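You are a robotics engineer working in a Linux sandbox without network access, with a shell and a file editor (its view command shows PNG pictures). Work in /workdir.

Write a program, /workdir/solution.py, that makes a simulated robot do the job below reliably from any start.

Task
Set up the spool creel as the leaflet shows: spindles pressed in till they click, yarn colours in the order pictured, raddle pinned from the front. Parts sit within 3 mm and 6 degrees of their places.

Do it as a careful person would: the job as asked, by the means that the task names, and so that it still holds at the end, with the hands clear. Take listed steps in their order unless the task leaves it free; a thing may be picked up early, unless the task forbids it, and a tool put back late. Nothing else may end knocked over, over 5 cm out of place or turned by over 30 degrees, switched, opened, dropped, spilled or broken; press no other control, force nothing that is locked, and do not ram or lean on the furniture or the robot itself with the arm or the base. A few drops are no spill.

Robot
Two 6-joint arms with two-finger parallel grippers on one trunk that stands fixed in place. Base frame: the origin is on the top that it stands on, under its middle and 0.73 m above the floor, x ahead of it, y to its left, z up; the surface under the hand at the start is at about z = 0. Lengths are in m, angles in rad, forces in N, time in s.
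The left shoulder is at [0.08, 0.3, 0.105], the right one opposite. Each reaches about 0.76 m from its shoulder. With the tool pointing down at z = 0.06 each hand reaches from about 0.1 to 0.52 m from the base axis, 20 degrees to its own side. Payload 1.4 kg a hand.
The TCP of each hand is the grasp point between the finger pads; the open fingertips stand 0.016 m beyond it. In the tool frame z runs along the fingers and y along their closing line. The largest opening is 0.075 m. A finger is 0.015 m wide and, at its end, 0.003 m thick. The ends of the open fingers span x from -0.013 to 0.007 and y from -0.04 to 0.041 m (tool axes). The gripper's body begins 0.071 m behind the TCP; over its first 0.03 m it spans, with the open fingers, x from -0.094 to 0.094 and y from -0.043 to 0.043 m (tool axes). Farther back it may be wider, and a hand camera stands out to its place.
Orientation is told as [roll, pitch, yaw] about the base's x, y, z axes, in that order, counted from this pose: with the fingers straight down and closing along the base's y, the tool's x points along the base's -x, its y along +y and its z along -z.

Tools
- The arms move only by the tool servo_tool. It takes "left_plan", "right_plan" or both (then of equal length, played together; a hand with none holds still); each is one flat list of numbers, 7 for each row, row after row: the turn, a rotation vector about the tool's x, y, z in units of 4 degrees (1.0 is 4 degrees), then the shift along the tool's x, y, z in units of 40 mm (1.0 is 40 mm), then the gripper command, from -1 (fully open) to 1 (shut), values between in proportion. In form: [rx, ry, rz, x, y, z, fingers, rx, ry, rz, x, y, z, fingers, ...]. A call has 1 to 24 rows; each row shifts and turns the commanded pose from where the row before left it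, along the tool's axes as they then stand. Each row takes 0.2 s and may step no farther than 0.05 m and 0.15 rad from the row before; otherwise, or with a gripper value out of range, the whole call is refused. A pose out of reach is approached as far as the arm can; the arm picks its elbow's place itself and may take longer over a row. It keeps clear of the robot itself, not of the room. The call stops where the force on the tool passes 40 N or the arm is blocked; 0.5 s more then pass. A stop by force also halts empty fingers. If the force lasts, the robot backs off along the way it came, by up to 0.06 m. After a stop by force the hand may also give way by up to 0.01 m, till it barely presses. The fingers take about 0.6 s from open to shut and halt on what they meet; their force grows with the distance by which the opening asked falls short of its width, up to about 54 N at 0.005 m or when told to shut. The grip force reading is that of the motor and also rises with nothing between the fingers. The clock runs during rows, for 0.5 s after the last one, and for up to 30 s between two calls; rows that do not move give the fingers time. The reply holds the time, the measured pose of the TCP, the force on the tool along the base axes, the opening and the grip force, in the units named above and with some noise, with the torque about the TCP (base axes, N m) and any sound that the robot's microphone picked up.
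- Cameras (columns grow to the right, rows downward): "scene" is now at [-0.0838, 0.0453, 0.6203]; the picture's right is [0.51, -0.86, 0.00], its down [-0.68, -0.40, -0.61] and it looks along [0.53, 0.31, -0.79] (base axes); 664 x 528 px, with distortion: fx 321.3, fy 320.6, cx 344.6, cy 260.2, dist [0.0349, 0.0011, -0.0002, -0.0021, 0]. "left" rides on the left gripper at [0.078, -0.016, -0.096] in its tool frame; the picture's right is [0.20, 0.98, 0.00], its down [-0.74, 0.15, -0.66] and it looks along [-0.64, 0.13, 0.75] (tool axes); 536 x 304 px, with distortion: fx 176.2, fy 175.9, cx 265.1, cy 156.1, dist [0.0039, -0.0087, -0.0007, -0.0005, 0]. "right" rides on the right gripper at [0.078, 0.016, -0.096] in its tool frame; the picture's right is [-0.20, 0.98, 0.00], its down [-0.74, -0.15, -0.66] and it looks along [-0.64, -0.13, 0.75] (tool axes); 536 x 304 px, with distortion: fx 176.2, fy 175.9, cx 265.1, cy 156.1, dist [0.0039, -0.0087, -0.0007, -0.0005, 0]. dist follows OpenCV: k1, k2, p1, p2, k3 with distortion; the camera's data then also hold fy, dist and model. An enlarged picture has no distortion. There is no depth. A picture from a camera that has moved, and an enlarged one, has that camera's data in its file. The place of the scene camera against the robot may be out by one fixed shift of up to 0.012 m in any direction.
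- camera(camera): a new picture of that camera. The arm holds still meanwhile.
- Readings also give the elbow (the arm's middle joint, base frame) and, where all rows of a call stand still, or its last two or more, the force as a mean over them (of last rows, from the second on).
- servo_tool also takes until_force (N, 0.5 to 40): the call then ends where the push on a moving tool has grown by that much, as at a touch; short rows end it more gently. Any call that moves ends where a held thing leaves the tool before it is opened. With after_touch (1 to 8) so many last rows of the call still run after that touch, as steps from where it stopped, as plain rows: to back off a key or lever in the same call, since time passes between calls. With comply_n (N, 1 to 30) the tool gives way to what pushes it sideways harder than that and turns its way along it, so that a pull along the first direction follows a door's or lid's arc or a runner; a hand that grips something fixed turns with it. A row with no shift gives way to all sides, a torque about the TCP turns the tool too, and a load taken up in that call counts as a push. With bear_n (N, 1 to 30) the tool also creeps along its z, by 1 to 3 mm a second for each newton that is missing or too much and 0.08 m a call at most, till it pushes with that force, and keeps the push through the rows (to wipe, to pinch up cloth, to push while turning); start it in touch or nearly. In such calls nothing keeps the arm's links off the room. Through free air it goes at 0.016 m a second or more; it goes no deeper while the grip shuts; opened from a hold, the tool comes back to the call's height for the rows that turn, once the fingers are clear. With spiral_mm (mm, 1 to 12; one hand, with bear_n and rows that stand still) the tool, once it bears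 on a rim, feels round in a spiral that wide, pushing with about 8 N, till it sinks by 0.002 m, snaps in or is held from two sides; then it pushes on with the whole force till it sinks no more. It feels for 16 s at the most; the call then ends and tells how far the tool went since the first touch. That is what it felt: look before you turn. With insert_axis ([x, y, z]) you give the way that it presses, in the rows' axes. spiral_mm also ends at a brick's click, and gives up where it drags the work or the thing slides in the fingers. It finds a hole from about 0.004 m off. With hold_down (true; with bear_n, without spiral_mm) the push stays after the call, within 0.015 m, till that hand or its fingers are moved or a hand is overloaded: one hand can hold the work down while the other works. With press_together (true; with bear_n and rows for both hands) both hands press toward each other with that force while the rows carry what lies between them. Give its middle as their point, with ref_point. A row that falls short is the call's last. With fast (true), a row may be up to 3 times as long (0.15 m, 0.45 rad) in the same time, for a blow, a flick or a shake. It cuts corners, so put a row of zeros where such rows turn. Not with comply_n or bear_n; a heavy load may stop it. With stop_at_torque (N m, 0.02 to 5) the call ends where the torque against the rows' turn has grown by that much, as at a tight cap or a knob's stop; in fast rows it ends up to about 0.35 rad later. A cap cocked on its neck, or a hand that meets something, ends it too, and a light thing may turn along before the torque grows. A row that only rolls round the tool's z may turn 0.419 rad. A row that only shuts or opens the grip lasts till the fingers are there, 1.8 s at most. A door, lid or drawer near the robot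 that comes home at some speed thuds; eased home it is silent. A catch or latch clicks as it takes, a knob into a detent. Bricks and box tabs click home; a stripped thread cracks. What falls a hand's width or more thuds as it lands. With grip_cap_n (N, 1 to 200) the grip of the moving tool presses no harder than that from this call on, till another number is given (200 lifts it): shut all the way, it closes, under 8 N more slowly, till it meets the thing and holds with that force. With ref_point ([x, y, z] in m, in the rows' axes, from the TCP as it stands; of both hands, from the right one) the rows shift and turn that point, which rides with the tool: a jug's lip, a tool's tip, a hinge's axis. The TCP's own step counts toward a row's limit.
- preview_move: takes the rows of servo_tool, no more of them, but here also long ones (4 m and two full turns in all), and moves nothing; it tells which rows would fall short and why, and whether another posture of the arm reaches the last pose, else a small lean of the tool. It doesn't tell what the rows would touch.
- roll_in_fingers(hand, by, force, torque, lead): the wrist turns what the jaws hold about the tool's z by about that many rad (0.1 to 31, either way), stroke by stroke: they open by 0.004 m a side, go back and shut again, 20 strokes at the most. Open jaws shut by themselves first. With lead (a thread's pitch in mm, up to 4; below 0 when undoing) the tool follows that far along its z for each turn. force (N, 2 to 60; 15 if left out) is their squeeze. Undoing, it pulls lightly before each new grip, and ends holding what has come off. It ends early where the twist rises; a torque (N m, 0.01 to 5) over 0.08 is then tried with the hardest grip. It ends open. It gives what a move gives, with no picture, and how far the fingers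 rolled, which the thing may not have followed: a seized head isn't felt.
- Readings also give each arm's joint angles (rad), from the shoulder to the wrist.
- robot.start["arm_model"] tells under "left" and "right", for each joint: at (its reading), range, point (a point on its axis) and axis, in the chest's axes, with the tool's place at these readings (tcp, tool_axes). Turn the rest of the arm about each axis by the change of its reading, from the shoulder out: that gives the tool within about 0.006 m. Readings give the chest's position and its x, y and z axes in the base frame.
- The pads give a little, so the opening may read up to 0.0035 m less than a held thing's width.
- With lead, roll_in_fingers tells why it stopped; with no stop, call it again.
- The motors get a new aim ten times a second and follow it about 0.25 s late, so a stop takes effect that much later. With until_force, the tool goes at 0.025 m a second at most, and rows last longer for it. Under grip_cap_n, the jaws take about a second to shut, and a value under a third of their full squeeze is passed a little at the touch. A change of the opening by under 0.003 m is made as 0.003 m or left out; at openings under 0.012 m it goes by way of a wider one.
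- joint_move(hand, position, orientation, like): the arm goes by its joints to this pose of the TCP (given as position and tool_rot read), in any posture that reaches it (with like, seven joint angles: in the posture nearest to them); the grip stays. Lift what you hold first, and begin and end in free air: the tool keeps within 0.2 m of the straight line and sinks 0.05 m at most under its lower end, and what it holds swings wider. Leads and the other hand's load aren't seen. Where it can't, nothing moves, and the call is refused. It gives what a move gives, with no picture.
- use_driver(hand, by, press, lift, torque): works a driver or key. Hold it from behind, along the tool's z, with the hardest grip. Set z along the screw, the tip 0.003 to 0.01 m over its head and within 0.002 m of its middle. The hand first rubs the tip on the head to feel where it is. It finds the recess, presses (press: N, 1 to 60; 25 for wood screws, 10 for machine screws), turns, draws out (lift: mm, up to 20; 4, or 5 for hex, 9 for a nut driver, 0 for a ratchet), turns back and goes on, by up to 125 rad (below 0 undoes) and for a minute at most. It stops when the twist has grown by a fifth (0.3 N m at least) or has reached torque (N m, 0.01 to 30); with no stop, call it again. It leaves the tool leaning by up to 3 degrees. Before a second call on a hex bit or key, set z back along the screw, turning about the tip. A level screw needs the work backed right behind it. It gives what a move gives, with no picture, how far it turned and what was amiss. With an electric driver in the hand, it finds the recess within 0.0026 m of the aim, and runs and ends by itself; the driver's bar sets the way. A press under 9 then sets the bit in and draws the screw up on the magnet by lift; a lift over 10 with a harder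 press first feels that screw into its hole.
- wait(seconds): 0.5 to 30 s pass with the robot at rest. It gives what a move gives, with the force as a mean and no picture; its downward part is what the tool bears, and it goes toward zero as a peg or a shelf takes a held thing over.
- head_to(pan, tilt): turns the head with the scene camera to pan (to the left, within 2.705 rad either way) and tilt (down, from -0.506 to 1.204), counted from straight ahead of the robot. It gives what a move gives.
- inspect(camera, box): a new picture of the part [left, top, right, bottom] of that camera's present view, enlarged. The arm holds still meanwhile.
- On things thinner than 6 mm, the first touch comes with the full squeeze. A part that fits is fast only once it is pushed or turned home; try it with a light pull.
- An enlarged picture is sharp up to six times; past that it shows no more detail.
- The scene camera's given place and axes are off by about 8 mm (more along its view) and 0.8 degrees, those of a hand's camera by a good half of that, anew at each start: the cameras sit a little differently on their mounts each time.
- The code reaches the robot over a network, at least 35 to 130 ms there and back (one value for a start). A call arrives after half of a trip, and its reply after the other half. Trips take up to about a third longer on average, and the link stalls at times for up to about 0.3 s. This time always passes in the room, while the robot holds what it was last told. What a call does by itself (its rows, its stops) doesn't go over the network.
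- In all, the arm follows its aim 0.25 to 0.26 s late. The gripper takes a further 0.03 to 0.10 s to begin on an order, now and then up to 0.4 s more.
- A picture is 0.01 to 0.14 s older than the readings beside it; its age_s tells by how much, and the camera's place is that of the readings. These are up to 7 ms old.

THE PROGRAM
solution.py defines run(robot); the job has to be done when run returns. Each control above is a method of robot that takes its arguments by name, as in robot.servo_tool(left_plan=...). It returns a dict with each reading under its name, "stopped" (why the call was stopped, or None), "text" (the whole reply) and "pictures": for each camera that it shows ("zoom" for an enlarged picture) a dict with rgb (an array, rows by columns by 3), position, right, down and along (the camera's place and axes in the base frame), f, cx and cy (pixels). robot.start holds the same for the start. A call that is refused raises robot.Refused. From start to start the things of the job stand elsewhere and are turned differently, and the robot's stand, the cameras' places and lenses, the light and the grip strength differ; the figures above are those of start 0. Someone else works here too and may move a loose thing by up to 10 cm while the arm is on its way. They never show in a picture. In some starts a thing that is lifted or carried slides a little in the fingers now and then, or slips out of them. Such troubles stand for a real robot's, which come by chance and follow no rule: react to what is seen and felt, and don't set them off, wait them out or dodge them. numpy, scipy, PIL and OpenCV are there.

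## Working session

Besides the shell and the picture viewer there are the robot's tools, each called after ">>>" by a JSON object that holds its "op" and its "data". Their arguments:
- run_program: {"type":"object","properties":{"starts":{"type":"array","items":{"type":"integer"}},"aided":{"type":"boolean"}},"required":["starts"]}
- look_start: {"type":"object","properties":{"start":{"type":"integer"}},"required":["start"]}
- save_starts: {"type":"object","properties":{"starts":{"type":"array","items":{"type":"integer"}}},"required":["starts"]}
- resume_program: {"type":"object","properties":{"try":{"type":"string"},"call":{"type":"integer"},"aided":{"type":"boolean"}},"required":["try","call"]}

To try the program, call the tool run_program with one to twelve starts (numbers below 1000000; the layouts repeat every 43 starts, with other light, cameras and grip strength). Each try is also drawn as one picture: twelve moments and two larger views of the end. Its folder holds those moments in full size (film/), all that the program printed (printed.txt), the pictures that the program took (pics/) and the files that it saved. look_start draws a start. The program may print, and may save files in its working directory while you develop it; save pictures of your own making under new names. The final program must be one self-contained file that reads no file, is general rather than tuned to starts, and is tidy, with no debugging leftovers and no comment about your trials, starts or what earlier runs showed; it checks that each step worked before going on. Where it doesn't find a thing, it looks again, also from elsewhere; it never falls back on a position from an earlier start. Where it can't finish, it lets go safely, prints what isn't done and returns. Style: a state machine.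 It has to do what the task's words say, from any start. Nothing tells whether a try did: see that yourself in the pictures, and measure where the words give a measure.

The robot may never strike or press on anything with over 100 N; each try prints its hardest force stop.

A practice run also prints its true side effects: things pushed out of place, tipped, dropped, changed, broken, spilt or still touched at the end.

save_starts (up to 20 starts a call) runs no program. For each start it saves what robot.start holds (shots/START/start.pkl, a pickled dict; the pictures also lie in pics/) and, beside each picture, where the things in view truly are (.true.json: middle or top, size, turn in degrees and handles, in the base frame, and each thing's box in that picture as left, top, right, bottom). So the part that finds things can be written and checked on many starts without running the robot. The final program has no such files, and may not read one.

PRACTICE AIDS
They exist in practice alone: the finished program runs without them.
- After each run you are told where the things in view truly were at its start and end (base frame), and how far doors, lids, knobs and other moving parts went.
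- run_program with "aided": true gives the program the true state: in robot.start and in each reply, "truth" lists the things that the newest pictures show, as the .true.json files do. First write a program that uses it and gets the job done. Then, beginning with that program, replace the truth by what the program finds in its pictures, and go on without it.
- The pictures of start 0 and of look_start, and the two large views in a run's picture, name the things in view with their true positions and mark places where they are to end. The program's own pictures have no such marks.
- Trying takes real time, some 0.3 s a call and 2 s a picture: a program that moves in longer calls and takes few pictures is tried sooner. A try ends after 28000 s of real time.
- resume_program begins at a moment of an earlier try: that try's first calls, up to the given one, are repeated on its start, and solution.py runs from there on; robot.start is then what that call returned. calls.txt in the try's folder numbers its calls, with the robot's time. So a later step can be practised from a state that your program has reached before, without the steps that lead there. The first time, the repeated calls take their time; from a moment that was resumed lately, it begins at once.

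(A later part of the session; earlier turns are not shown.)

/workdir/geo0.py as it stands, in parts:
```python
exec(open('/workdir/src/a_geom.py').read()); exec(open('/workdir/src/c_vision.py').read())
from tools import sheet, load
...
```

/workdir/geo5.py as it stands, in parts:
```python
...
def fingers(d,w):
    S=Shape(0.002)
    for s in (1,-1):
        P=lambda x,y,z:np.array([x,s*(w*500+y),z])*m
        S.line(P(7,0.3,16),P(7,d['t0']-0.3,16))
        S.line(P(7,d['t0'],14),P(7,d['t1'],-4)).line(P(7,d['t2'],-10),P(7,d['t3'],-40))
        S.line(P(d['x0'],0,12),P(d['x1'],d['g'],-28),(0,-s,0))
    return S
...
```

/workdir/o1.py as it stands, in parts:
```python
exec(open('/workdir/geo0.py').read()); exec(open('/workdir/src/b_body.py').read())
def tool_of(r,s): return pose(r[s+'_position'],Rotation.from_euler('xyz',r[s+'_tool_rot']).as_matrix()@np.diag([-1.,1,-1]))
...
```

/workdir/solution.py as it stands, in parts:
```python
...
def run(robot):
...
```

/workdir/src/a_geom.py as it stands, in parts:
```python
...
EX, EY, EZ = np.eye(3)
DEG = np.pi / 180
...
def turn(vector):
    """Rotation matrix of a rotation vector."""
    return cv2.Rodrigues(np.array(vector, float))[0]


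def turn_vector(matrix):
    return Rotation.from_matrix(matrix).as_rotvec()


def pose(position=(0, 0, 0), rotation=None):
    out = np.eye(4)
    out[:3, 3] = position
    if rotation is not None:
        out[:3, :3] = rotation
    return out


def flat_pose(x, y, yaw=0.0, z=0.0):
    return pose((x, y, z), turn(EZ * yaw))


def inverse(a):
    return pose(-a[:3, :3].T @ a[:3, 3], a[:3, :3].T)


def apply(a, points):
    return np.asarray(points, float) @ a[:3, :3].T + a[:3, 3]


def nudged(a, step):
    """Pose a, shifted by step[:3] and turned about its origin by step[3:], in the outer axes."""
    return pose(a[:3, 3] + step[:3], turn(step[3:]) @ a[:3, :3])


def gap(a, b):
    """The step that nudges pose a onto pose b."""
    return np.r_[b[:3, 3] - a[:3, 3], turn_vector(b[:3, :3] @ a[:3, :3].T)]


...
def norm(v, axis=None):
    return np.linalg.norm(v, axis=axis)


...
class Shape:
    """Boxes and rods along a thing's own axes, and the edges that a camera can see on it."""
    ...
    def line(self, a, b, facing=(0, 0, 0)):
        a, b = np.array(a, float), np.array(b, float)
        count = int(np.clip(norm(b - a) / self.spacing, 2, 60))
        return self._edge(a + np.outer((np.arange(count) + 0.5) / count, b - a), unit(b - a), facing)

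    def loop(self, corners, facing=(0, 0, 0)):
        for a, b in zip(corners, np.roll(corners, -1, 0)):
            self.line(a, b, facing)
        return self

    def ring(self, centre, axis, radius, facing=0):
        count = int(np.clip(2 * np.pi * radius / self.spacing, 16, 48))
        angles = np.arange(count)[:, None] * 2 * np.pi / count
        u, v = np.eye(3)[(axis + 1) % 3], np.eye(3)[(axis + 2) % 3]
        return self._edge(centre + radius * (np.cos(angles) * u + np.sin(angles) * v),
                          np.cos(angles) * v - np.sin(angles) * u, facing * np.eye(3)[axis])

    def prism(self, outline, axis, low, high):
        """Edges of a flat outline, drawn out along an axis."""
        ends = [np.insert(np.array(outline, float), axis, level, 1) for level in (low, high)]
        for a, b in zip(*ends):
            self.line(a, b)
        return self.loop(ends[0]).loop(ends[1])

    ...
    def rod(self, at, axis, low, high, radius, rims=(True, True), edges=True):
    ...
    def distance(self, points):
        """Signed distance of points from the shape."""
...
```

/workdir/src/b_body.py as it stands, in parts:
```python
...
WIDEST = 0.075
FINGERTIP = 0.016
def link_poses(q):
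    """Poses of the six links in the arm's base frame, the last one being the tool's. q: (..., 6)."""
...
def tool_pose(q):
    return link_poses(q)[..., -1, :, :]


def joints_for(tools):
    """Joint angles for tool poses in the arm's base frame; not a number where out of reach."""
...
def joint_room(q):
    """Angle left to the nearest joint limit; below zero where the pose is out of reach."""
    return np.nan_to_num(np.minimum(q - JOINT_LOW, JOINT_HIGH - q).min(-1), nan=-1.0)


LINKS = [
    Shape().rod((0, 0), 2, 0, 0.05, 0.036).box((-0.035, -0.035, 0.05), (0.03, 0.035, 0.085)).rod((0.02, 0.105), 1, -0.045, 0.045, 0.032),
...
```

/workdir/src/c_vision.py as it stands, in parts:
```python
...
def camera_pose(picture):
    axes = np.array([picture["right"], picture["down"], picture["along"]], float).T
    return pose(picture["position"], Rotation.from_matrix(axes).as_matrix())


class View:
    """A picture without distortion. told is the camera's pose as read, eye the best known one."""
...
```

View /workdir/view/a.png

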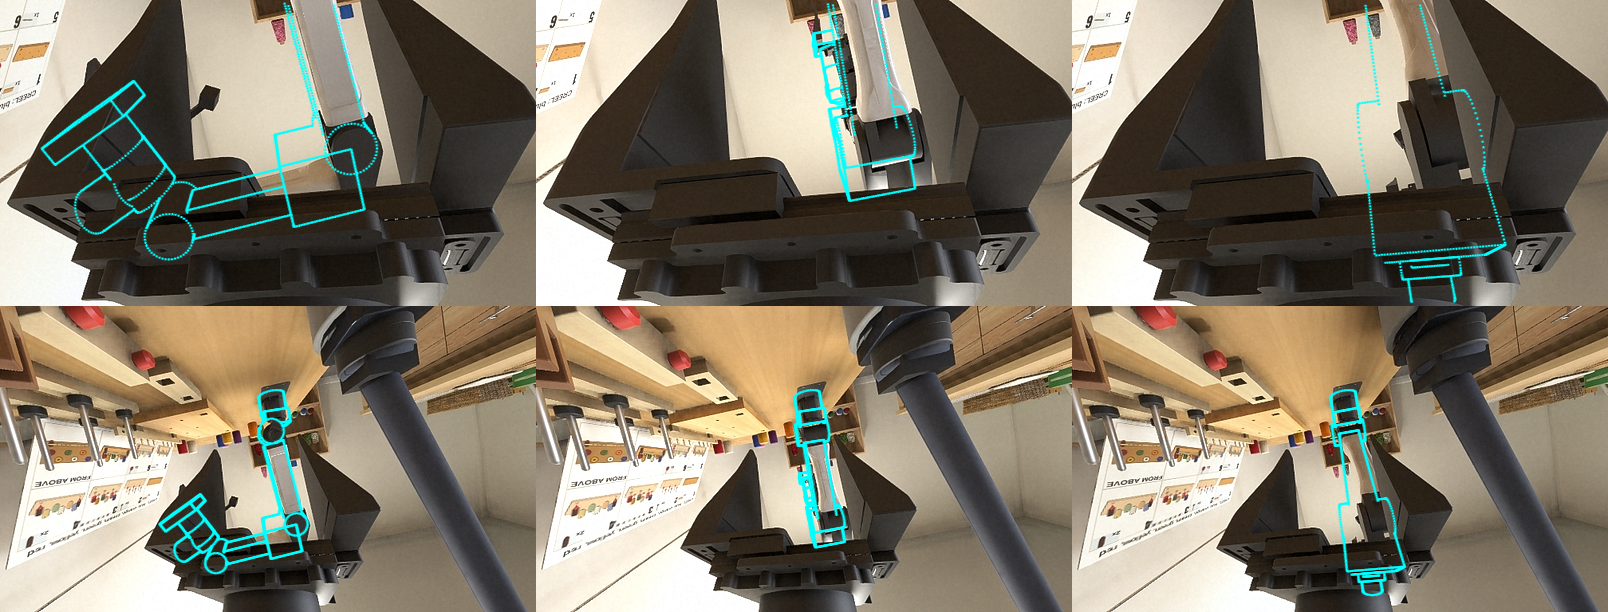

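View /workdir/view/b.png

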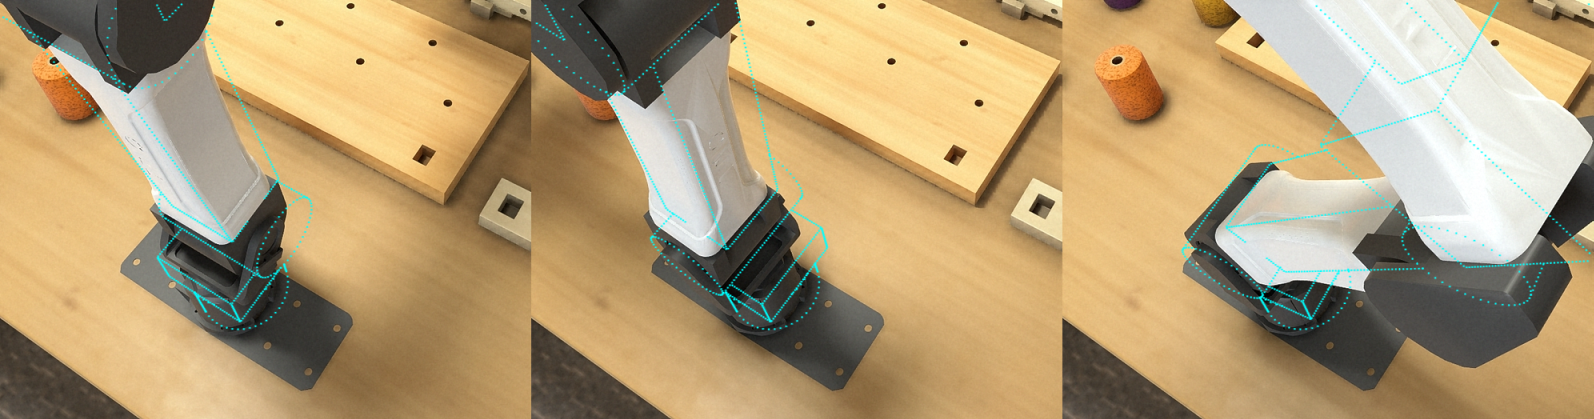

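```bash
cd /workdir; python3 - <<'E'
s=open('src/b_body.py').read()
s=s[:s.index('LINKS = [')]
s+='''def finger_section(z):
    """Thickness of a finger, and the x of its slanted edge, at a z of the tool's frame."""
    return (np.interp(z, (-0.058, -0.028, -0.008, 0.016), (0.024, 0.014, 0.007, 0.003)),
            np.interp(z, (-0.05, -0.035, 0.016), (-0.095, -0.055, -0.008)))


def finger_balls(opening):
    """Balls (x, y, z, radius) that fill both fingers."""
    balls = []
    for z in (0.0135, 0.009, 0.004, -0.0015, -0.008, -0.016, -0.026, -0.038, -0.05):
        thickness, slant = finger_section(z)
        radius = max(thickness / 2, 0.0025)
        first, last = 0.007 - radius, slant + radius
        for x in np.linspace(first, last, int((first - last) / (1.7 * radius)) + 2):
            balls += [(x, side * (opening + thickness) / 2, z, radius) for side in (1, -1)]
    return np.array(balls)


def hand_balls(camera):
    """Balls that fill the gripper's body and its camera."""
    body = [(x, y, -0.07, 0.018) for x in (-0.08, -0.056, -0.031, -0.007) for y in (-0.028, 0, 0.028)]
    motor = [(-0.044, 0, z, 0.034) for z in (-0.11, -0.14, -0.17)]
    seat = np.array(camera) + (0.005, 0, -0.016)
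    return np.array(body + motor + [(*seat, 0.023), (0.048, seat[1], -0.107, 0.012), (0.02, seat[1], -0.1, 0.012)])


def gripper_shape(opening):
    """What the gripper hides from a camera, and the fingers' edges that its own camera sees."""
    shape = Shape().box((-0.094, -0.043, -0.083), (0.007, 0.043, -0.052), False)
    for side in (1, -1):
        for front, back in itertools.pairwise((0.016, 0.01, 0.003, -0.005, -0.014, -0.025, -0.038, -0.052)):
            thickness, slant = finger_section(back)
            inner, outer = sorted((side * opening / 2, side * (opening / 2 + thickness)))
            shape.box((slant, inner, back), (0.007, outer, front), False)
    return shape


def finger_edges(opening):
    shape = Shape()
    for side in (1, -1):
        def at(x, y, z):
            return x, side * (opening / 2 + y), z
        shape.line(at(0.007, 0.0003, 0.016), at(0.007, 0.0025, 0.016))
        shape.line(at(0.007, 0.0028, 0.014), at(0.007, 0.006, -0.004))
        shape.line(at(0.007, 0.00715, -0.01), at(0.007, 0.0197, -0.04))
        shape.line(at(-0.0121, 0, 0.012), at(-0.0462, 0.0018, -0.028), (0, -side, 0))
    return shape


LINKS = [
    Shape().rod((0, 0), 2, 0, 0.085, 0.036).rod((0.02, 0.105), 1, -0.037, 0.037, 0.034),
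    Shape().box((-0.028, -0.03, 0.02), (0.028, 0.03, 0.25)).rod((0, 0.264), 1, -0.042, 0.042, 0.036),
    Shape().box((0, -0.042, 0), (0.09, 0.042, 0.085)).box((0.09, -0.025, 0.035), (0.275, 0.025, 0.085)),
    Shape().rod((0.074, 0), 2, 0.02, 0.085, 0.032).box((0, -0.035, -0.02), (0.06, 0.035, 0.06)),
    Shape().rod((0, 0), 0, -0.035, 0.04, 0.032),
    Shape().box((-0.094, -0.043, -0.083), (0.007, 0.043, -0.05)).rod((-0.044, 0), 2, -0.175, -0.083, 0.031)
    .box((-0.05, -0.045, -0.05), (0.007, 0.045, FINGERTIP)).box((0, -0.035, -0.13), (0.102, 0.035, -0.094)),
]
LINK_BALLS = {
    1: np.array([(0, 0, z, 0.038) for z in (0.09, 0.135, 0.18, 0.225)] + [(0, 0, 0.264, 0.052)]),
    2: np.array([(0.03, 0, 0.05, 0.055)] + [(x, 0, 0.06, 0.036) for x in (0.1, 0.15, 0.2)] + [(0.245, 0, 0.06, 0.045)]),
    3: np.array([(0.04, 0, 0.045, 0.042), (0.074, 0, 0.055, 0.042)]),
}
'''
s=s.replace('"""What the gripper hides from a camera, and the fingers\' edges that its own camera sees."""','"""What the gripper hides from its camera."""').replace('def finger_edges(opening):\n','def finger_edges(opening):\n    """The edges of the fingers that the hand\'s camera sees."""\n')
open('src/b_body.py','w').write(s)
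a=open('src/a_geom.py').read()
a+='''
    def skin(self, spacing):
        """Points spread over the surface."""
        corners = self.corners()
        ticks = [np.linspace(a, b, int((b - a) / 0.001) + 1) for a, b in zip(corners[0], corners[-1])]
        grid = np.stack(np.meshgrid(*ticks), -1).reshape(-1, 3)
        points = np.vstack([self.points, grid[np.abs(self.distance(grid)) < 0.0005]])
        return points[np.unique(np.round(points / spacing), axis=0, return_index=True)[1]]
'''
open('src/a_geom.py','w').write(a)
E
cat > src/d_kit.py <<'E'


# ----------------------------------------------------------------------------------------------
# The kit. A part's origin is the end that goes in first, and its z points out of its seat.
# ----------------------------------------------------------------------------------------------

PAD = np.array([-0.003, 0, 0.003])
DOWN = np.diag([-1.0, 1.0, -1.0])
Grasp = collections.namedtuple("Grasp", "tool width cost")


def grasps(width, heights, tilts, azimuth=0, along=(0,)):
    """Tool poses in a part's frame. heights maps where the pads may sit to what that costs."""
    found = []
    for (height, cost), tilt, y in itertools.product(heights.items(), tilts, along):
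        rotation = turn(EZ * azimuth * DEG) @ turn(-EY * tilt * DEG) @ DOWN
        found.append(Grasp(pose((0, y, height), rotation) @ pose(-PAD), width, cost))
    return found


class Kind:
    """A sort of thing: its shape, its turns that look alike, and for a part how it is handled."""

    def __init__(self, name, shape, turns=1, depth=0.0, holds=(), squeeze=200):
        self.name, self.shape, self.depth, self.squeeze = name, shape, depth, squeeze
        self.round = turns > 2
        self.turns = np.array([flat_pose(0, 0, 2 * np.pi * k / turns) for k in range(turns)])
        self.corners = shape.corners()
        self.middle = self.corners.mean(0)
        if holds:
            skin = shape.skin(0.009)
            self.balls = np.c_[skin, np.full(len(skin), 0.001)]
            hand = np.vstack([hand_balls((0.078, y, -0.096)) for y in (0.016, -0.016)])
            self.grasps = [g for g in holds if (shape.distance(apply(g.tool, hand[:, :3])) - hand[:, 3]).min() > 0.004]


class Thing:
    def __init__(self, kind, placed, colour=None):
        self.kind, self.pose, self.colour = kind, placed, colour
        self.seat = None

    @property
    def name(self):
        return f"{self.colour} {self.kind.name}" if self.colour else self.kind.name

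    @property
    def middle(self):
        return apply(self.pose, self.kind.middle)

    def corners(self):
        return apply(self.pose, self.kind.corners)


def socket(shape, x, y, z, half_x, half_y):
    return shape.loop(np.array([(x + a * half_x, y + b * half_y, z) for a, b in ((1, 1), (-1, 1), (-1, -1), (1, -1))]), EZ)


def board_shape():
    shape = Shape().box((-0.087, -0.17, 0), (0.087, 0.17, BOARD_TOP))
    for x, y in HOLES:
        shape.ring((x, y, BOARD_TOP), 2, 0.00375, 1)
    for x, y in SOCKETS:
        socket(shape, x, y, BOARD_TOP, 0.00925, 0.00725)
    return shape


def holder_shape():
    shape = Shape().box((-0.022, -0.0525, 0), (0.022, 0.0525, 0.018))
    for y in (0.0325, -0.0325):
        socket(shape, 0, y, 0.018, 0.01, 0.008)
    return shape


def rests_shape():
    shape = Shape()
    for y, side in itertools.product((0.09, -0.09), (1, -1)):
        near, far = sorted((side * 0.0066, side * 0.0156))
        shape.box((near, y - 0.012, 0), (far, y + 0.012, 0.0165))
    return shape


def post_shape():
    shape = Shape().box((-0.009, -0.007, 0.002), (0.009, 0.007, 0.016)).box((-0.007, -0.005, 0), (0.007, 0.005, 0.002), False)
    shape.box((-0.015, -0.012, 0.016), (0.015, 0.012, 0.062), False)
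    shape.prism([(-0.015, 0.016), (0.015, 0.016), (0.015, 0.086), (0.0055, 0.086), (0.0055, 0.062),
                 (-0.0055, 0.062), (-0.0055, 0.086), (-0.015, 0.086)], 1, -0.012, 0.012)
    for side in (1, -1):
        near, far = sorted((side * 0.0055, side * 0.015))
        shape.box((near, -0.012, 0.062), (far, 0.012, 0.086), False)
        shape.ring((side * 0.015, 0, POST_EYE), 0, 0.0035, side)
    return shape


def raddle_shape():
    shape = Shape().box((-0.005, -0.1225, 0), (0.005, 0.1225, 0.01), False).box((-0.005, -0.15, 0.01), (0.005, 0.15, 0.03), False)
    half = [(0.1225, 0), (0.1225, 0.01), (0.15, 0.01), (0.15, 0.03)]
    shape.prism(half + [(-y, z) for y, z in half[::-1]], 0, -0.005, 0.005)
    for end in (1, -1):
        for side in (1, -1):
            shape.ring((side * 0.005, end * 0.135, 0.02), 0, 0.00365, side)
        for y in (0.025, 0.0495, 0.074, 0.0985):
            shape.rod((0, end * y), 2, 0.03, 0.05, 0.002, (False, False))
    return shape


BOARD_TOP = 0.024
POST_EYE = 0.073
HOLES = np.array([(0.058, 0.125), (0, 0.075), (0.058, 0.025), (0, -0.025), (0.058, -0.075), (0, -0.125)])
SOCKETS = np.array([(-0.062, 0.135), (-0.062, -0.135)])

BOARD = Kind("base", board_shape())
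RACK = Kind("spindle rack", Shape().box((-0.015, -0.09, 0), (0.015, 0.09, 0.0175)))
HOLDER = Kind("post holder", holder_shape())
BLOCK = Kind("pin block", Shape().box((-0.0125, -0.045, 0), (0.0125, 0.045, 0.04)))
RESTS = Kind("raddle rests", rests_shape())

SPINDLE = Kind("spindle", Shape().rod((0, 0), 2, 0, 0.015, 0.0035, (False, False)).rod((0, 0), 2, 0.015, 0.025, 0.012)
               .rod((0, 0), 2, 0.025, 0.107, 0.004, (False, False)), 24, 0.015,
               grasps(0.008, {0.07: 0, 0.085: 0.1, 0.097: 0.3}, range(0, 76, 15)))
SPOOL = Kind("spool", Shape().rod((0, 0), 2, 0, 0.068, 0.022), 24, 0.082,
             grasps(0.044, {0.04: 0, 0.052: 0.1}, range(-30, 76, 15)), 25)
POST = Kind("post", post_shape(), 2, 0.016,
            grasps(0.024, {0.048: 0}, range(-60, 76, 15)) + grasps(0.03, {0.055: 0, 0.075: 0.15}, range(-60, 76, 15), 90))
RADDLE = Kind("raddle", raddle_shape(), 2, 0.034,
              grasps(0.01, {0.02: 0}, range(-45, 46, 15), 90, (0, 0.037, -0.037, 0.062, -0.062)))
PIN = Kind("pin", Shape().rod((0, 0), 2, 0, 0.035, 0.003, (False, False)).rod((0, 0), 2, 0.035, 0.048, 0.008)
           .rod((0, 0), 2, 0.048, 0.051, 0.0048, (False, True)), 24, 0.035,
           grasps(0.016, {0.045: 0}, range(-105, 121, 15)))
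E
sed -i '1s/^/import collections\n/' src/a_geom.py
cat > src/e_robot.py <<'E'


# ----------------------------------------------------------------------------------------------
# The robot: cameras and arms that learn how far they truly lie from their readings
# ----------------------------------------------------------------------------------------------

class Setback(Exception):
    """A step did not work out; the job looks again and tries anew."""


class Camera:
    """A camera whose true pose hangs on a vector of errors, kept by a Kalman filter."""

    def __init__(self, robot, name, spreads):
        self.robot, self.name = robot, name
        self.errors, self.covariance = np.zeros(len(spreads)), np.diag(np.square(spreads))
        picture = robot.start["pictures"][name]
        self.f, self.centre = picture["f"], np.array([picture["cx"], picture["cy"]])
        self.size = np.array(picture["rgb"].shape[1::-1])

    def eye(self, errors=None):
        raise NotImplementedError

    def slopes(self):
        here = self.eye()
        return np.array([gap(here, self.eye(self.errors + 1e-6 * e)) / 1e-6 for e in np.eye(len(self.errors))]).T

    def spread(self):
        slopes = self.slopes()
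        return slopes @ self.covariance @ slopes.T

    def learn(self, step, covariance, slopes=None):
        """Takes in that the camera lies a step from where it was thought, known to that covariance."""
        slopes = self.slopes() if slopes is None else slopes
        before = slopes @ self.covariance @ slopes.T
        gain = self.covariance @ slopes.T @ np.linalg.inv(before)
        self.errors = self.errors + gain @ step
        self.covariance = self.covariance - gain @ (before - covariance) @ gain.T

    def pixels(self, points):
        local = apply(inverse(self.eye()), points)
        return local[:, :2] / np.maximum(local[:, 2:], 0.02) * self.f + self.centre

    def picture(self, low=None, high=None):
        """An enlarged picture of the pixels from low to high, or of the whole view."""
        low, high = (np.zeros(2), self.size) if low is None else np.clip([low, high], 0, self.size)
        half = self.size / 2 * np.clip(np.max((high - low) / self.size), 1 / 6, 1)
        middle = np.clip((low + high) / 2, half, self.size - half)
        box = [int(round(v)) for v in (*(middle - half), *(middle + half))]
        view = View(self.robot.inspect(camera=self.name, box=box)["pictures"]["zoom"])
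        view.eye = self.eye()
        return view

    def picture_of(self, points, border=0.05):
        pixels = self.pixels(points)
        return self.picture(pixels.min(0) - border * self.f, pixels.max(0) + border * self.f)


class Head(Camera):
    def __init__(self, robot):
        super().__init__(robot, "scene", [0.008] * 3 + [0.8 * DEG] * 3)
        self.told = camera_pose(robot.start["pictures"]["scene"])
        self.pan, self.tilt = robot.start["head pan, tilt"]

    def eye(self, errors=None):
        return self.told @ nudged(np.eye(4), self.errors if errors is None else errors)

    def turn_to(self, pan, tilt):
        self.robot.head_to(pan=float(pan), tilt=float(tilt))
        self.told = camera_pose(self.robot.camera(camera="scene")["pictures"]["scene"])
        self.covariance = self.covariance + np.diag([0.006 ** 2] * 3 + [0.005 ** 2] * 3) * abs(pan - self.pan)
        self.pan, self.tilt = pan, tilt


class Arm(Camera):
    """An arm with its hand camera. Joint angles q are as read; poses are the true ones."""

    BASE, OFFSET, GAIN, SAG, PLAY, MOUNT = (slice(k, k + 6) for k in range(0, 36, 6))
    PLAY_SPREAD = np.array([0.004, 0.003, 0.003, 0.004, 0.005, 0.005])
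    USUAL = np.array([0, 0.3, 0, 1.0, 0, 0])

    def __init__(self, robot, side):
        super().__init__(robot, side, np.r_[0.008, 0.008, 0.003, 0.003, 0.003, 0.01, [0.04] * 6, [0.015] * 6,
                                            1e-6, 0.02, 0.02, 0.02, 0.01, 1e-6, self.PLAY_SPREAD, [0.004] * 3, [0.007] * 3])
        self.sign = 1 if side == "left" else -1
        self.stand = pose((0.06, 0.3 * self.sign, 0))
        self.q = self.held = self.grip = None
        self.take(robot.start)
        self.asked = self.opening
        self.mount = inverse(self.stand @ self.read) @ camera_pose(robot.start["pictures"][side])
        self.balls = hand_balls(self.mount[:3, 3])

    def take(self, reply):
        """Keeps a reply's readings. The play in each joint is the less known the farther it has turned."""
        rotation = Rotation.from_euler("xyz", reply[self.name + "_tool_rot"]).as_matrix() @ DOWN
        self.read = inverse(self.stand) @ pose(reply[self.name + "_position"], rotation)
        self.opening, self.force = reply[self.name + "_opening"], np.array(reply[self.name + "_contact_force"])
        before, self.q = self.q, joints_for(self.read)
        if before is not None:
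            kept = np.ones(len(self.errors))
            kept[self.PLAY] = np.exp(-np.abs(self.q - before) / 0.3 - 0.02)
            self.errors = self.errors * kept
            self.covariance = self.covariance * np.outer(kept, kept)
            self.covariance[self.PLAY, self.PLAY] += np.diag((1 - kept[self.PLAY] ** 2) * self.PLAY_SPREAD ** 2)

    def bend(self, q, errors):
        """How far the joints truly are from the readings q."""
        pitches = np.cumsum(q[..., 1:4], -1)
        levers = np.stack([0.9 * np.sin(pitches[..., 0]), 0.6 * np.cos(pitches[..., 1] - 0.2), 0.2 * np.cos(pitches[..., 2])], -1)
        load = np.zeros(q.shape)
        load[..., 1:4] = np.cumsum(levers[..., ::-1], -1)[..., ::-1]
        load[..., 4] = np.sin(q[..., 4])
        return errors[self.OFFSET] + errors[self.PLAY] + errors[self.GAIN] * (q - self.USUAL) + errors[self.SAG] * load

    def links(self, q=None, errors=None):
        q, errors = self.q if q is None else q, self.errors if errors is None else errors
        return nudged(self.stand, errors[self.BASE]) @ link_poses(q + self.bend(q, errors))

    def tool(self, q=None, errors=None):
        return self.links(q, errors)[..., -1, :, :]

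    def seat(self, errors=None):
        """The camera's pose in the tool's frame."""
        return nudged(self.mount, (self.errors if errors is None else errors)[self.MOUNT])

    def eye(self, errors=None):
        return self.tool(errors=errors) @ self.seat(errors)

    def joints(self, tools):
        """The readings at which the tool truly has these poses."""
        true = joints_for(inverse(nudged(self.stand, self.errors[self.BASE])) @ tools)
        q = true
        for _ in range(3):
            q = true - self.bend(q, self.errors)
        return q

    def fit_fingers(self, view):
        """Finds how the camera sits on the hand from the fingers in its picture."""
        edges, seat = finger_edges(self.opening), self.seat()
        fit = Fit(lambda x: [(view, edges, inverse(nudged(seat, x)), ())], self.covariance[self.MOUNT, self.MOUNT]).run(30, 40)
        if fit.support[0] > 0.7:
            self.learn(fit.x, fit.covariance, np.eye(len(self.errors))[self.MOUNT])
        return fit.support[0] > 0.7

    def play(self, path, opening=None, **options):
        """Runs rows through the joint angles of the path, from where the arm is; returns the reply."""
        self.asked = self.asked if opening is None else float(np.clip(opening, 0, WIDEST))
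        if joint_room(np.array(path)).min() < -0.03:
            raise Setback("the hand can't reach that far")
        for first in range(0, len(path), 24):
            rows, last = [], self.read
            for aim in tool_pose(path[first:first + 24]):
                step, last = inverse(last) @ aim, aim
                spin = turn_vector(step[:3, :3])
                scale = min(1, 0.149 / max(norm(spin), 1e-9), 0.0495 / max(norm(step[:3, 3]), 1e-9))
                rows += [*(scale * spin / (4 * DEG)), *(scale * step[:3, 3] / 0.04), 1 - 2 * self.asked / WIDEST]
            reply = self.robot.servo_tool(**{self.name + "_plan": [float(v) for v in rows]}, **options)
            self.take(reply)
            trace_call(self, path, options, reply)  #DEV
            if reply["stopped"]:
                break
        if self.held:
            self.held.pose = self.tool() @ self.grip
        return reply

    def sweep(self, *goals, opening=None):
        """Moves through free air, straight in the joints and easing into each goal."""
        for goal in goals:
            fine = tool_pose(np.linspace(self.q, goal, 21))
            steps = np.array([gap(a, b) for a, b in itertools.pairwise(fine)])
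            count = int(30 * max(norm(steps[:, :3], 1).max() / 0.044, norm(steps[:, 3:], 1).max() / 0.14)) + 2
            shares = np.arange(1, count + 1)[:, None] / count
            reply = self.play(self.q + (3 * shares ** 2 - 2 * shares ** 3) * (goal - self.q), opening)
            if reply["stopped"] or norm(gap(self.read, tool_pose(goal))[:3]) > 0.025:
                raise Setback("the arm was stopped on its way")

    def slide(self, goal, stride=0.012, opening=None, still=0, **options):
        """Moves the tool along a straight line to a pose."""
        start = self.tool()
        step = gap(start, goal)
        count = int(max(norm(step[:3]) / stride, norm(step[3:]) / (5 * stride))) + 1
        shares = np.r_[np.arange(1, count + 1) / count, np.ones(still)]
        return self.play(self.joints(np.array([nudged(start, share * step) for share in shares])), opening, **options)

    def settle(self, goal, point=(0, 0, 0), within=0.0005, calls=4):
        """Moves to a pose and corrects what the soft joints leave over, judged at a point of the tool."""
        for _ in range(calls):
            tool = self.tool()
            if norm(apply(tool, point) - apply(goal, point)) < within and norm(gap(tool, goal)[3:]) < 20 * within:
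                return
            if self.slide(goal)["stopped"]:
                raise Setback("the hand met something")

    def set_fingers(self, opening, **options):
        return self.play(np.array([self.q] * 2), opening, **options)
E
cat > t_ekf.py <<'E'
for f in 'a_geom b_body c_vision d_kit e_robot'.split(): exec(open(f'/workdir/src/{f}.py').read())
import pickle,time,sys
np.set_printoptions(precision=2,suppress=True,linewidth=170)
class R: pass
FIX=[(BOARD,0,0),(RACK,.055,-.3),(RACK,.125,-.3),(HOLDER,-.066,-.257),(BLOCK,-.058,-.38),(RESTS,.15,0)]
for s in (15,25,35):
    st,bx,by,log=pickle.load(open(f'runs/009_start{s}/log.pkl','rb'))
    r=R(); r.start=st
    things=[Thing(k,flat_pose(0.308+x,by+y)) for k,x,y in FIX[:1]]
    for side in ('left','right'):
        a=Arm(r,side); out=[]
        for sd,rd,d in log:
            if sd!=side or rd is None: continue
            a.take(rd); v=View(d); v.eye=e=a.eye(); S=a.spread()
            g=[(gripper_shape(a.opening),inverse(a.seat()),0.002)]
            sig=np.sqrt(np.trace(S[3:,3:])+np.trace(S[:3,:3])/0.25**2)*v.f
            t=time.time()
            f=Fit(lambda x:[(v,t.kind.shape,inverse(nudged(e,x))@t.pose,g) for t in things],S).run(int(np.clip(1.5*sig,8,70)),40 if sig>10 else 8)
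            T0=a.tool()
            if f.support[0]>0.4: a.learn(f.x,f.covariance)
            dd=gap(T0,a.tool()); out.append((round(v.f),round(sig),round(f.support[0],2),round(norm(dd[:3])*1000,1),round(norm(dd[3:])/DEG,2)))
        print(s,side,' '.join('%d/%.2f/%.1f/%.2f'%o[1:] for o in out)); print('   ',a.errors[:3]*1000,a.errors[6:12]/DEG,a.errors[12:18]*100,a.errors[18:24]*100)
E
python3 t_ekf.py 2>&1 | sed 's/np.float64//g'
```

```text
15 left 34/0.96/8.8/0.76 7/0.98/9.6/1.02 6/0.93/1.0/0.15 5/0.96/0.9/0.32 3/0.96/2.8/0.37 4/0.98/1.5/0.40 4/0.97/1.5/0.22 5/0.94/3.5/0.46 4/0.96/1.0/0.28 5/0.97/2.5/0.49 2/0.97/1.3/0.27 4/0.98/0.6/0.13 4/0.90/0.9/0.21 2/0.97/1.8/0.37 3/0.97/1.1/0.09 2/0.96/1.8/0.24 3/0.98/0.9/0.24 3/0.94/1.6/0.40 3/0.98/1.9/0.31 2/0.96/1.7/0.48 3/0.94/1.3/0.31 3/0.95/0.8/0.27 4/0.98/0.4/0.16 4/0.91/0.2/0.13 3/0.93/0.6/0.14 2/0.99/0.5/0.09
    [-1.18  0.12 -1.17] [ 0.18 -0.15 -0.15 -0.22 -0.52 -0.04] [-0.27 -0.06  0.04 -0.38 -1.   -0.19] [ 0.    0.87  0.79  0.1  -0.44  0.  ]
15 right 56/0.96/15.1/3.62 7/0.93/3.6/0.25 9/0.96/0.7/0.41 7/0.97/2.0/0.34 6/0.98/2.2/0.24 5/0.97/1.1/0.12 3/0.95/1.0/0.20 4/0.98/0.6/0.08 6/0.94/1.3/0.38 5/0.95/1.1/0.12 2/0.97/1.1/0.13 5/0.95/1.8/0.20 4/0.97/0.4/0.14 4/0.98/0.7/0.12 3/0.97/0.6/0.06 3/0.97/0.6/0.10 6/0.92/1.0/0.38 2/0.97/0.9/0.14 3/0.96/0.5/0.07 4/0.97/2.3/0.36 3/0.95/1.5/0.37 2/0.96/0.4/0.06 3/0.96/2.2/0.31 3/0.94/1.5/0.40 3/0.94/0.7/0.28 2/0.97/3.0/0.35
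    [10.53 -1.26 -1.67] [ 0.55  0.35  0.23  2.67 -0.27  1.2 ] [-0.93  0.05 -0.19 -0.17 -0.46 -0.18] [ 0.   -0.07  0.32  1.14 -0.21  0.  ]
25 left 34/0.95/7.1/4.59 7/0.99/6.2/0.78 6/0.97/2.5/0.40 5/0.98/1.5/0.16 3/0.99/2.2/0.35 4/0.99/0.6/0.30 3/0.99/0.6/0.15 5/0.99/3.8/0.56 4/0.99/0.8/0.17 5/0.99/2.1/0.52 2/0.99/0.7/0.10 4/0.99/0.9/0.15 4/0.95/0.3/0.07 2/0.99/1.4/0.28 3/0.99/0.9/0.10 2/0.99/1.1/0.17 3/1.00/0.5/0.12 3/0.94/0.9/0.22 3/0.99/1.1/0.21 2/0.99/1.6/0.43 3/0.95/1.4/0.33 3/0.95/0.5/0.10 4/0.98/0.3/0.12 4/0.98/0.6/0.12 3/0.99/0.6/0.14 2/1.00/0.3/0.05
    [ 6.9   5.06 -1.19] [ 0.43 -0.13 -0.15  1.8  -2.29 -3.42] [-0.46  0.03 -0.1  -0.46 -1.19 -0.26] [ 0.    0.31  0.68  0.48 -0.53  0.  ]
25 right 56/0.96/11.1/5.97 7/0.97/1.7/0.29 9/0.97/3.0/0.68 7/0.98/3.0/0.43 6/0.98/2.6/0.46 4/0.98/1.7/0.29 3/0.97/2.1/0.37 4/0.98/0.8/0.06 6/0.94/1.5/0.53 5/0.93/0.8/0.15 2/0.98/1.8/0.22 5/0.98/1.2/0.20 4/0.96/0.4/0.12 4/0.98/0.6/0.15 3/0.99/0.3/0.12 2/0.98/0.8/0.12 6/0.96/0.3/0.30 2/0.98/0.2/0.03 3/0.98/0.8/0.15 4/0.95/1.9/0.35 3/0.93/1.4/0.32 2/0.96/1.8/0.27 3/0.98/1.3/0.25 3/0.96/1.1/0.33 3/0.98/1.0/0.23 3/0.99/1.9/0.26
    [-1.81  5.23 -0.76] [ 0.37  0.54  0.25 -0.29 -1.05 -5.46] [-0.33  0.22 -0.32 -0.31 -0.6  -0.16] [ 0.   -0.37 -0.38  0.49 -0.26  0.  ]
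35 left 35/0.96/9.4/3.69 7/0.98/10.3/0.64 6/0.95/2.5/0.25 5/0.98/2.6/0.59 3/0.97/2.3/0.35 4/0.98/2.5/0.53 4/0.98/0.8/0.20 5/0.95/3.0/0.35 4/0.95/1.4/0.27 5/0.98/1.7/0.32 3/0.99/0.4/0.13 4/0.91/0.8/0.20 2/0.99/1.6/0.29 2/0.97/1.0/0.11 4/0.95/0.4/0.13 3/0.91/1.2/0.22 3/0.98/0.4/0.08 2/0.98/1.8/0.41 3/0.97/1.6/0.34 3/0.95/0.8/0.23 4/0.98/0.9/0.17 5/0.88/1.5/0.09 3/0.93/0.3/0.05 2/0.99/0.5/0.10 3/0.94/0.2/0.14 2/0.94/0.8/0.20
    [12.47  1.41 -3.09] [ 0.44  0.22 -0.62  3.75 -2.2   0.44] [-0.77 -0.12 -0.27 -0.58 -1.42 -0.18] [ 0.    0.4   0.92  1.24 -0.63  0.  ]
35 right 32/0.98/8.1/2.00 18/0.89/2.9/0.48 5/0.97/1.6/0.56 5/0.93/1.3/0.23 6/0.97/1.8/0.29 5/0.97/0.8/0.20 6/0.97/2.6/0.47 4/0.97/1.9/0.26 3/0.96/1.8/0.16 4/0.97/0.6/0.09 6/0.94/1.4/0.29 5/0.93/0.5/0.06 2/0.97/0.9/0.16 2/0.98/0.9/0.17 5/0.97/2.2/0.31 4/0.94/1.4/0.20 4/0.99/0.2/0.08 4/0.98/1.0/0.17 2/0.98/1.1/0.13 3/0.95/1.3/0.12 3/0.97/0.8/0.13 3/0.95/0.4/0.09 2/0.94/2.0/0.34 5/0.86/0.5/0.12 2/0.97/0.7/0.14 3/0.98/0.5/0.11
    [-9.36 -2.11 -1.15] [-0.35  0.61 -0.15 -1.34  2.16 -0.16] [-0.71  0.39  0.03 -0.47 -0.73 -0.23] [ 0.   -0.13 -0.43  0.34 -0.32  0.  ]
```

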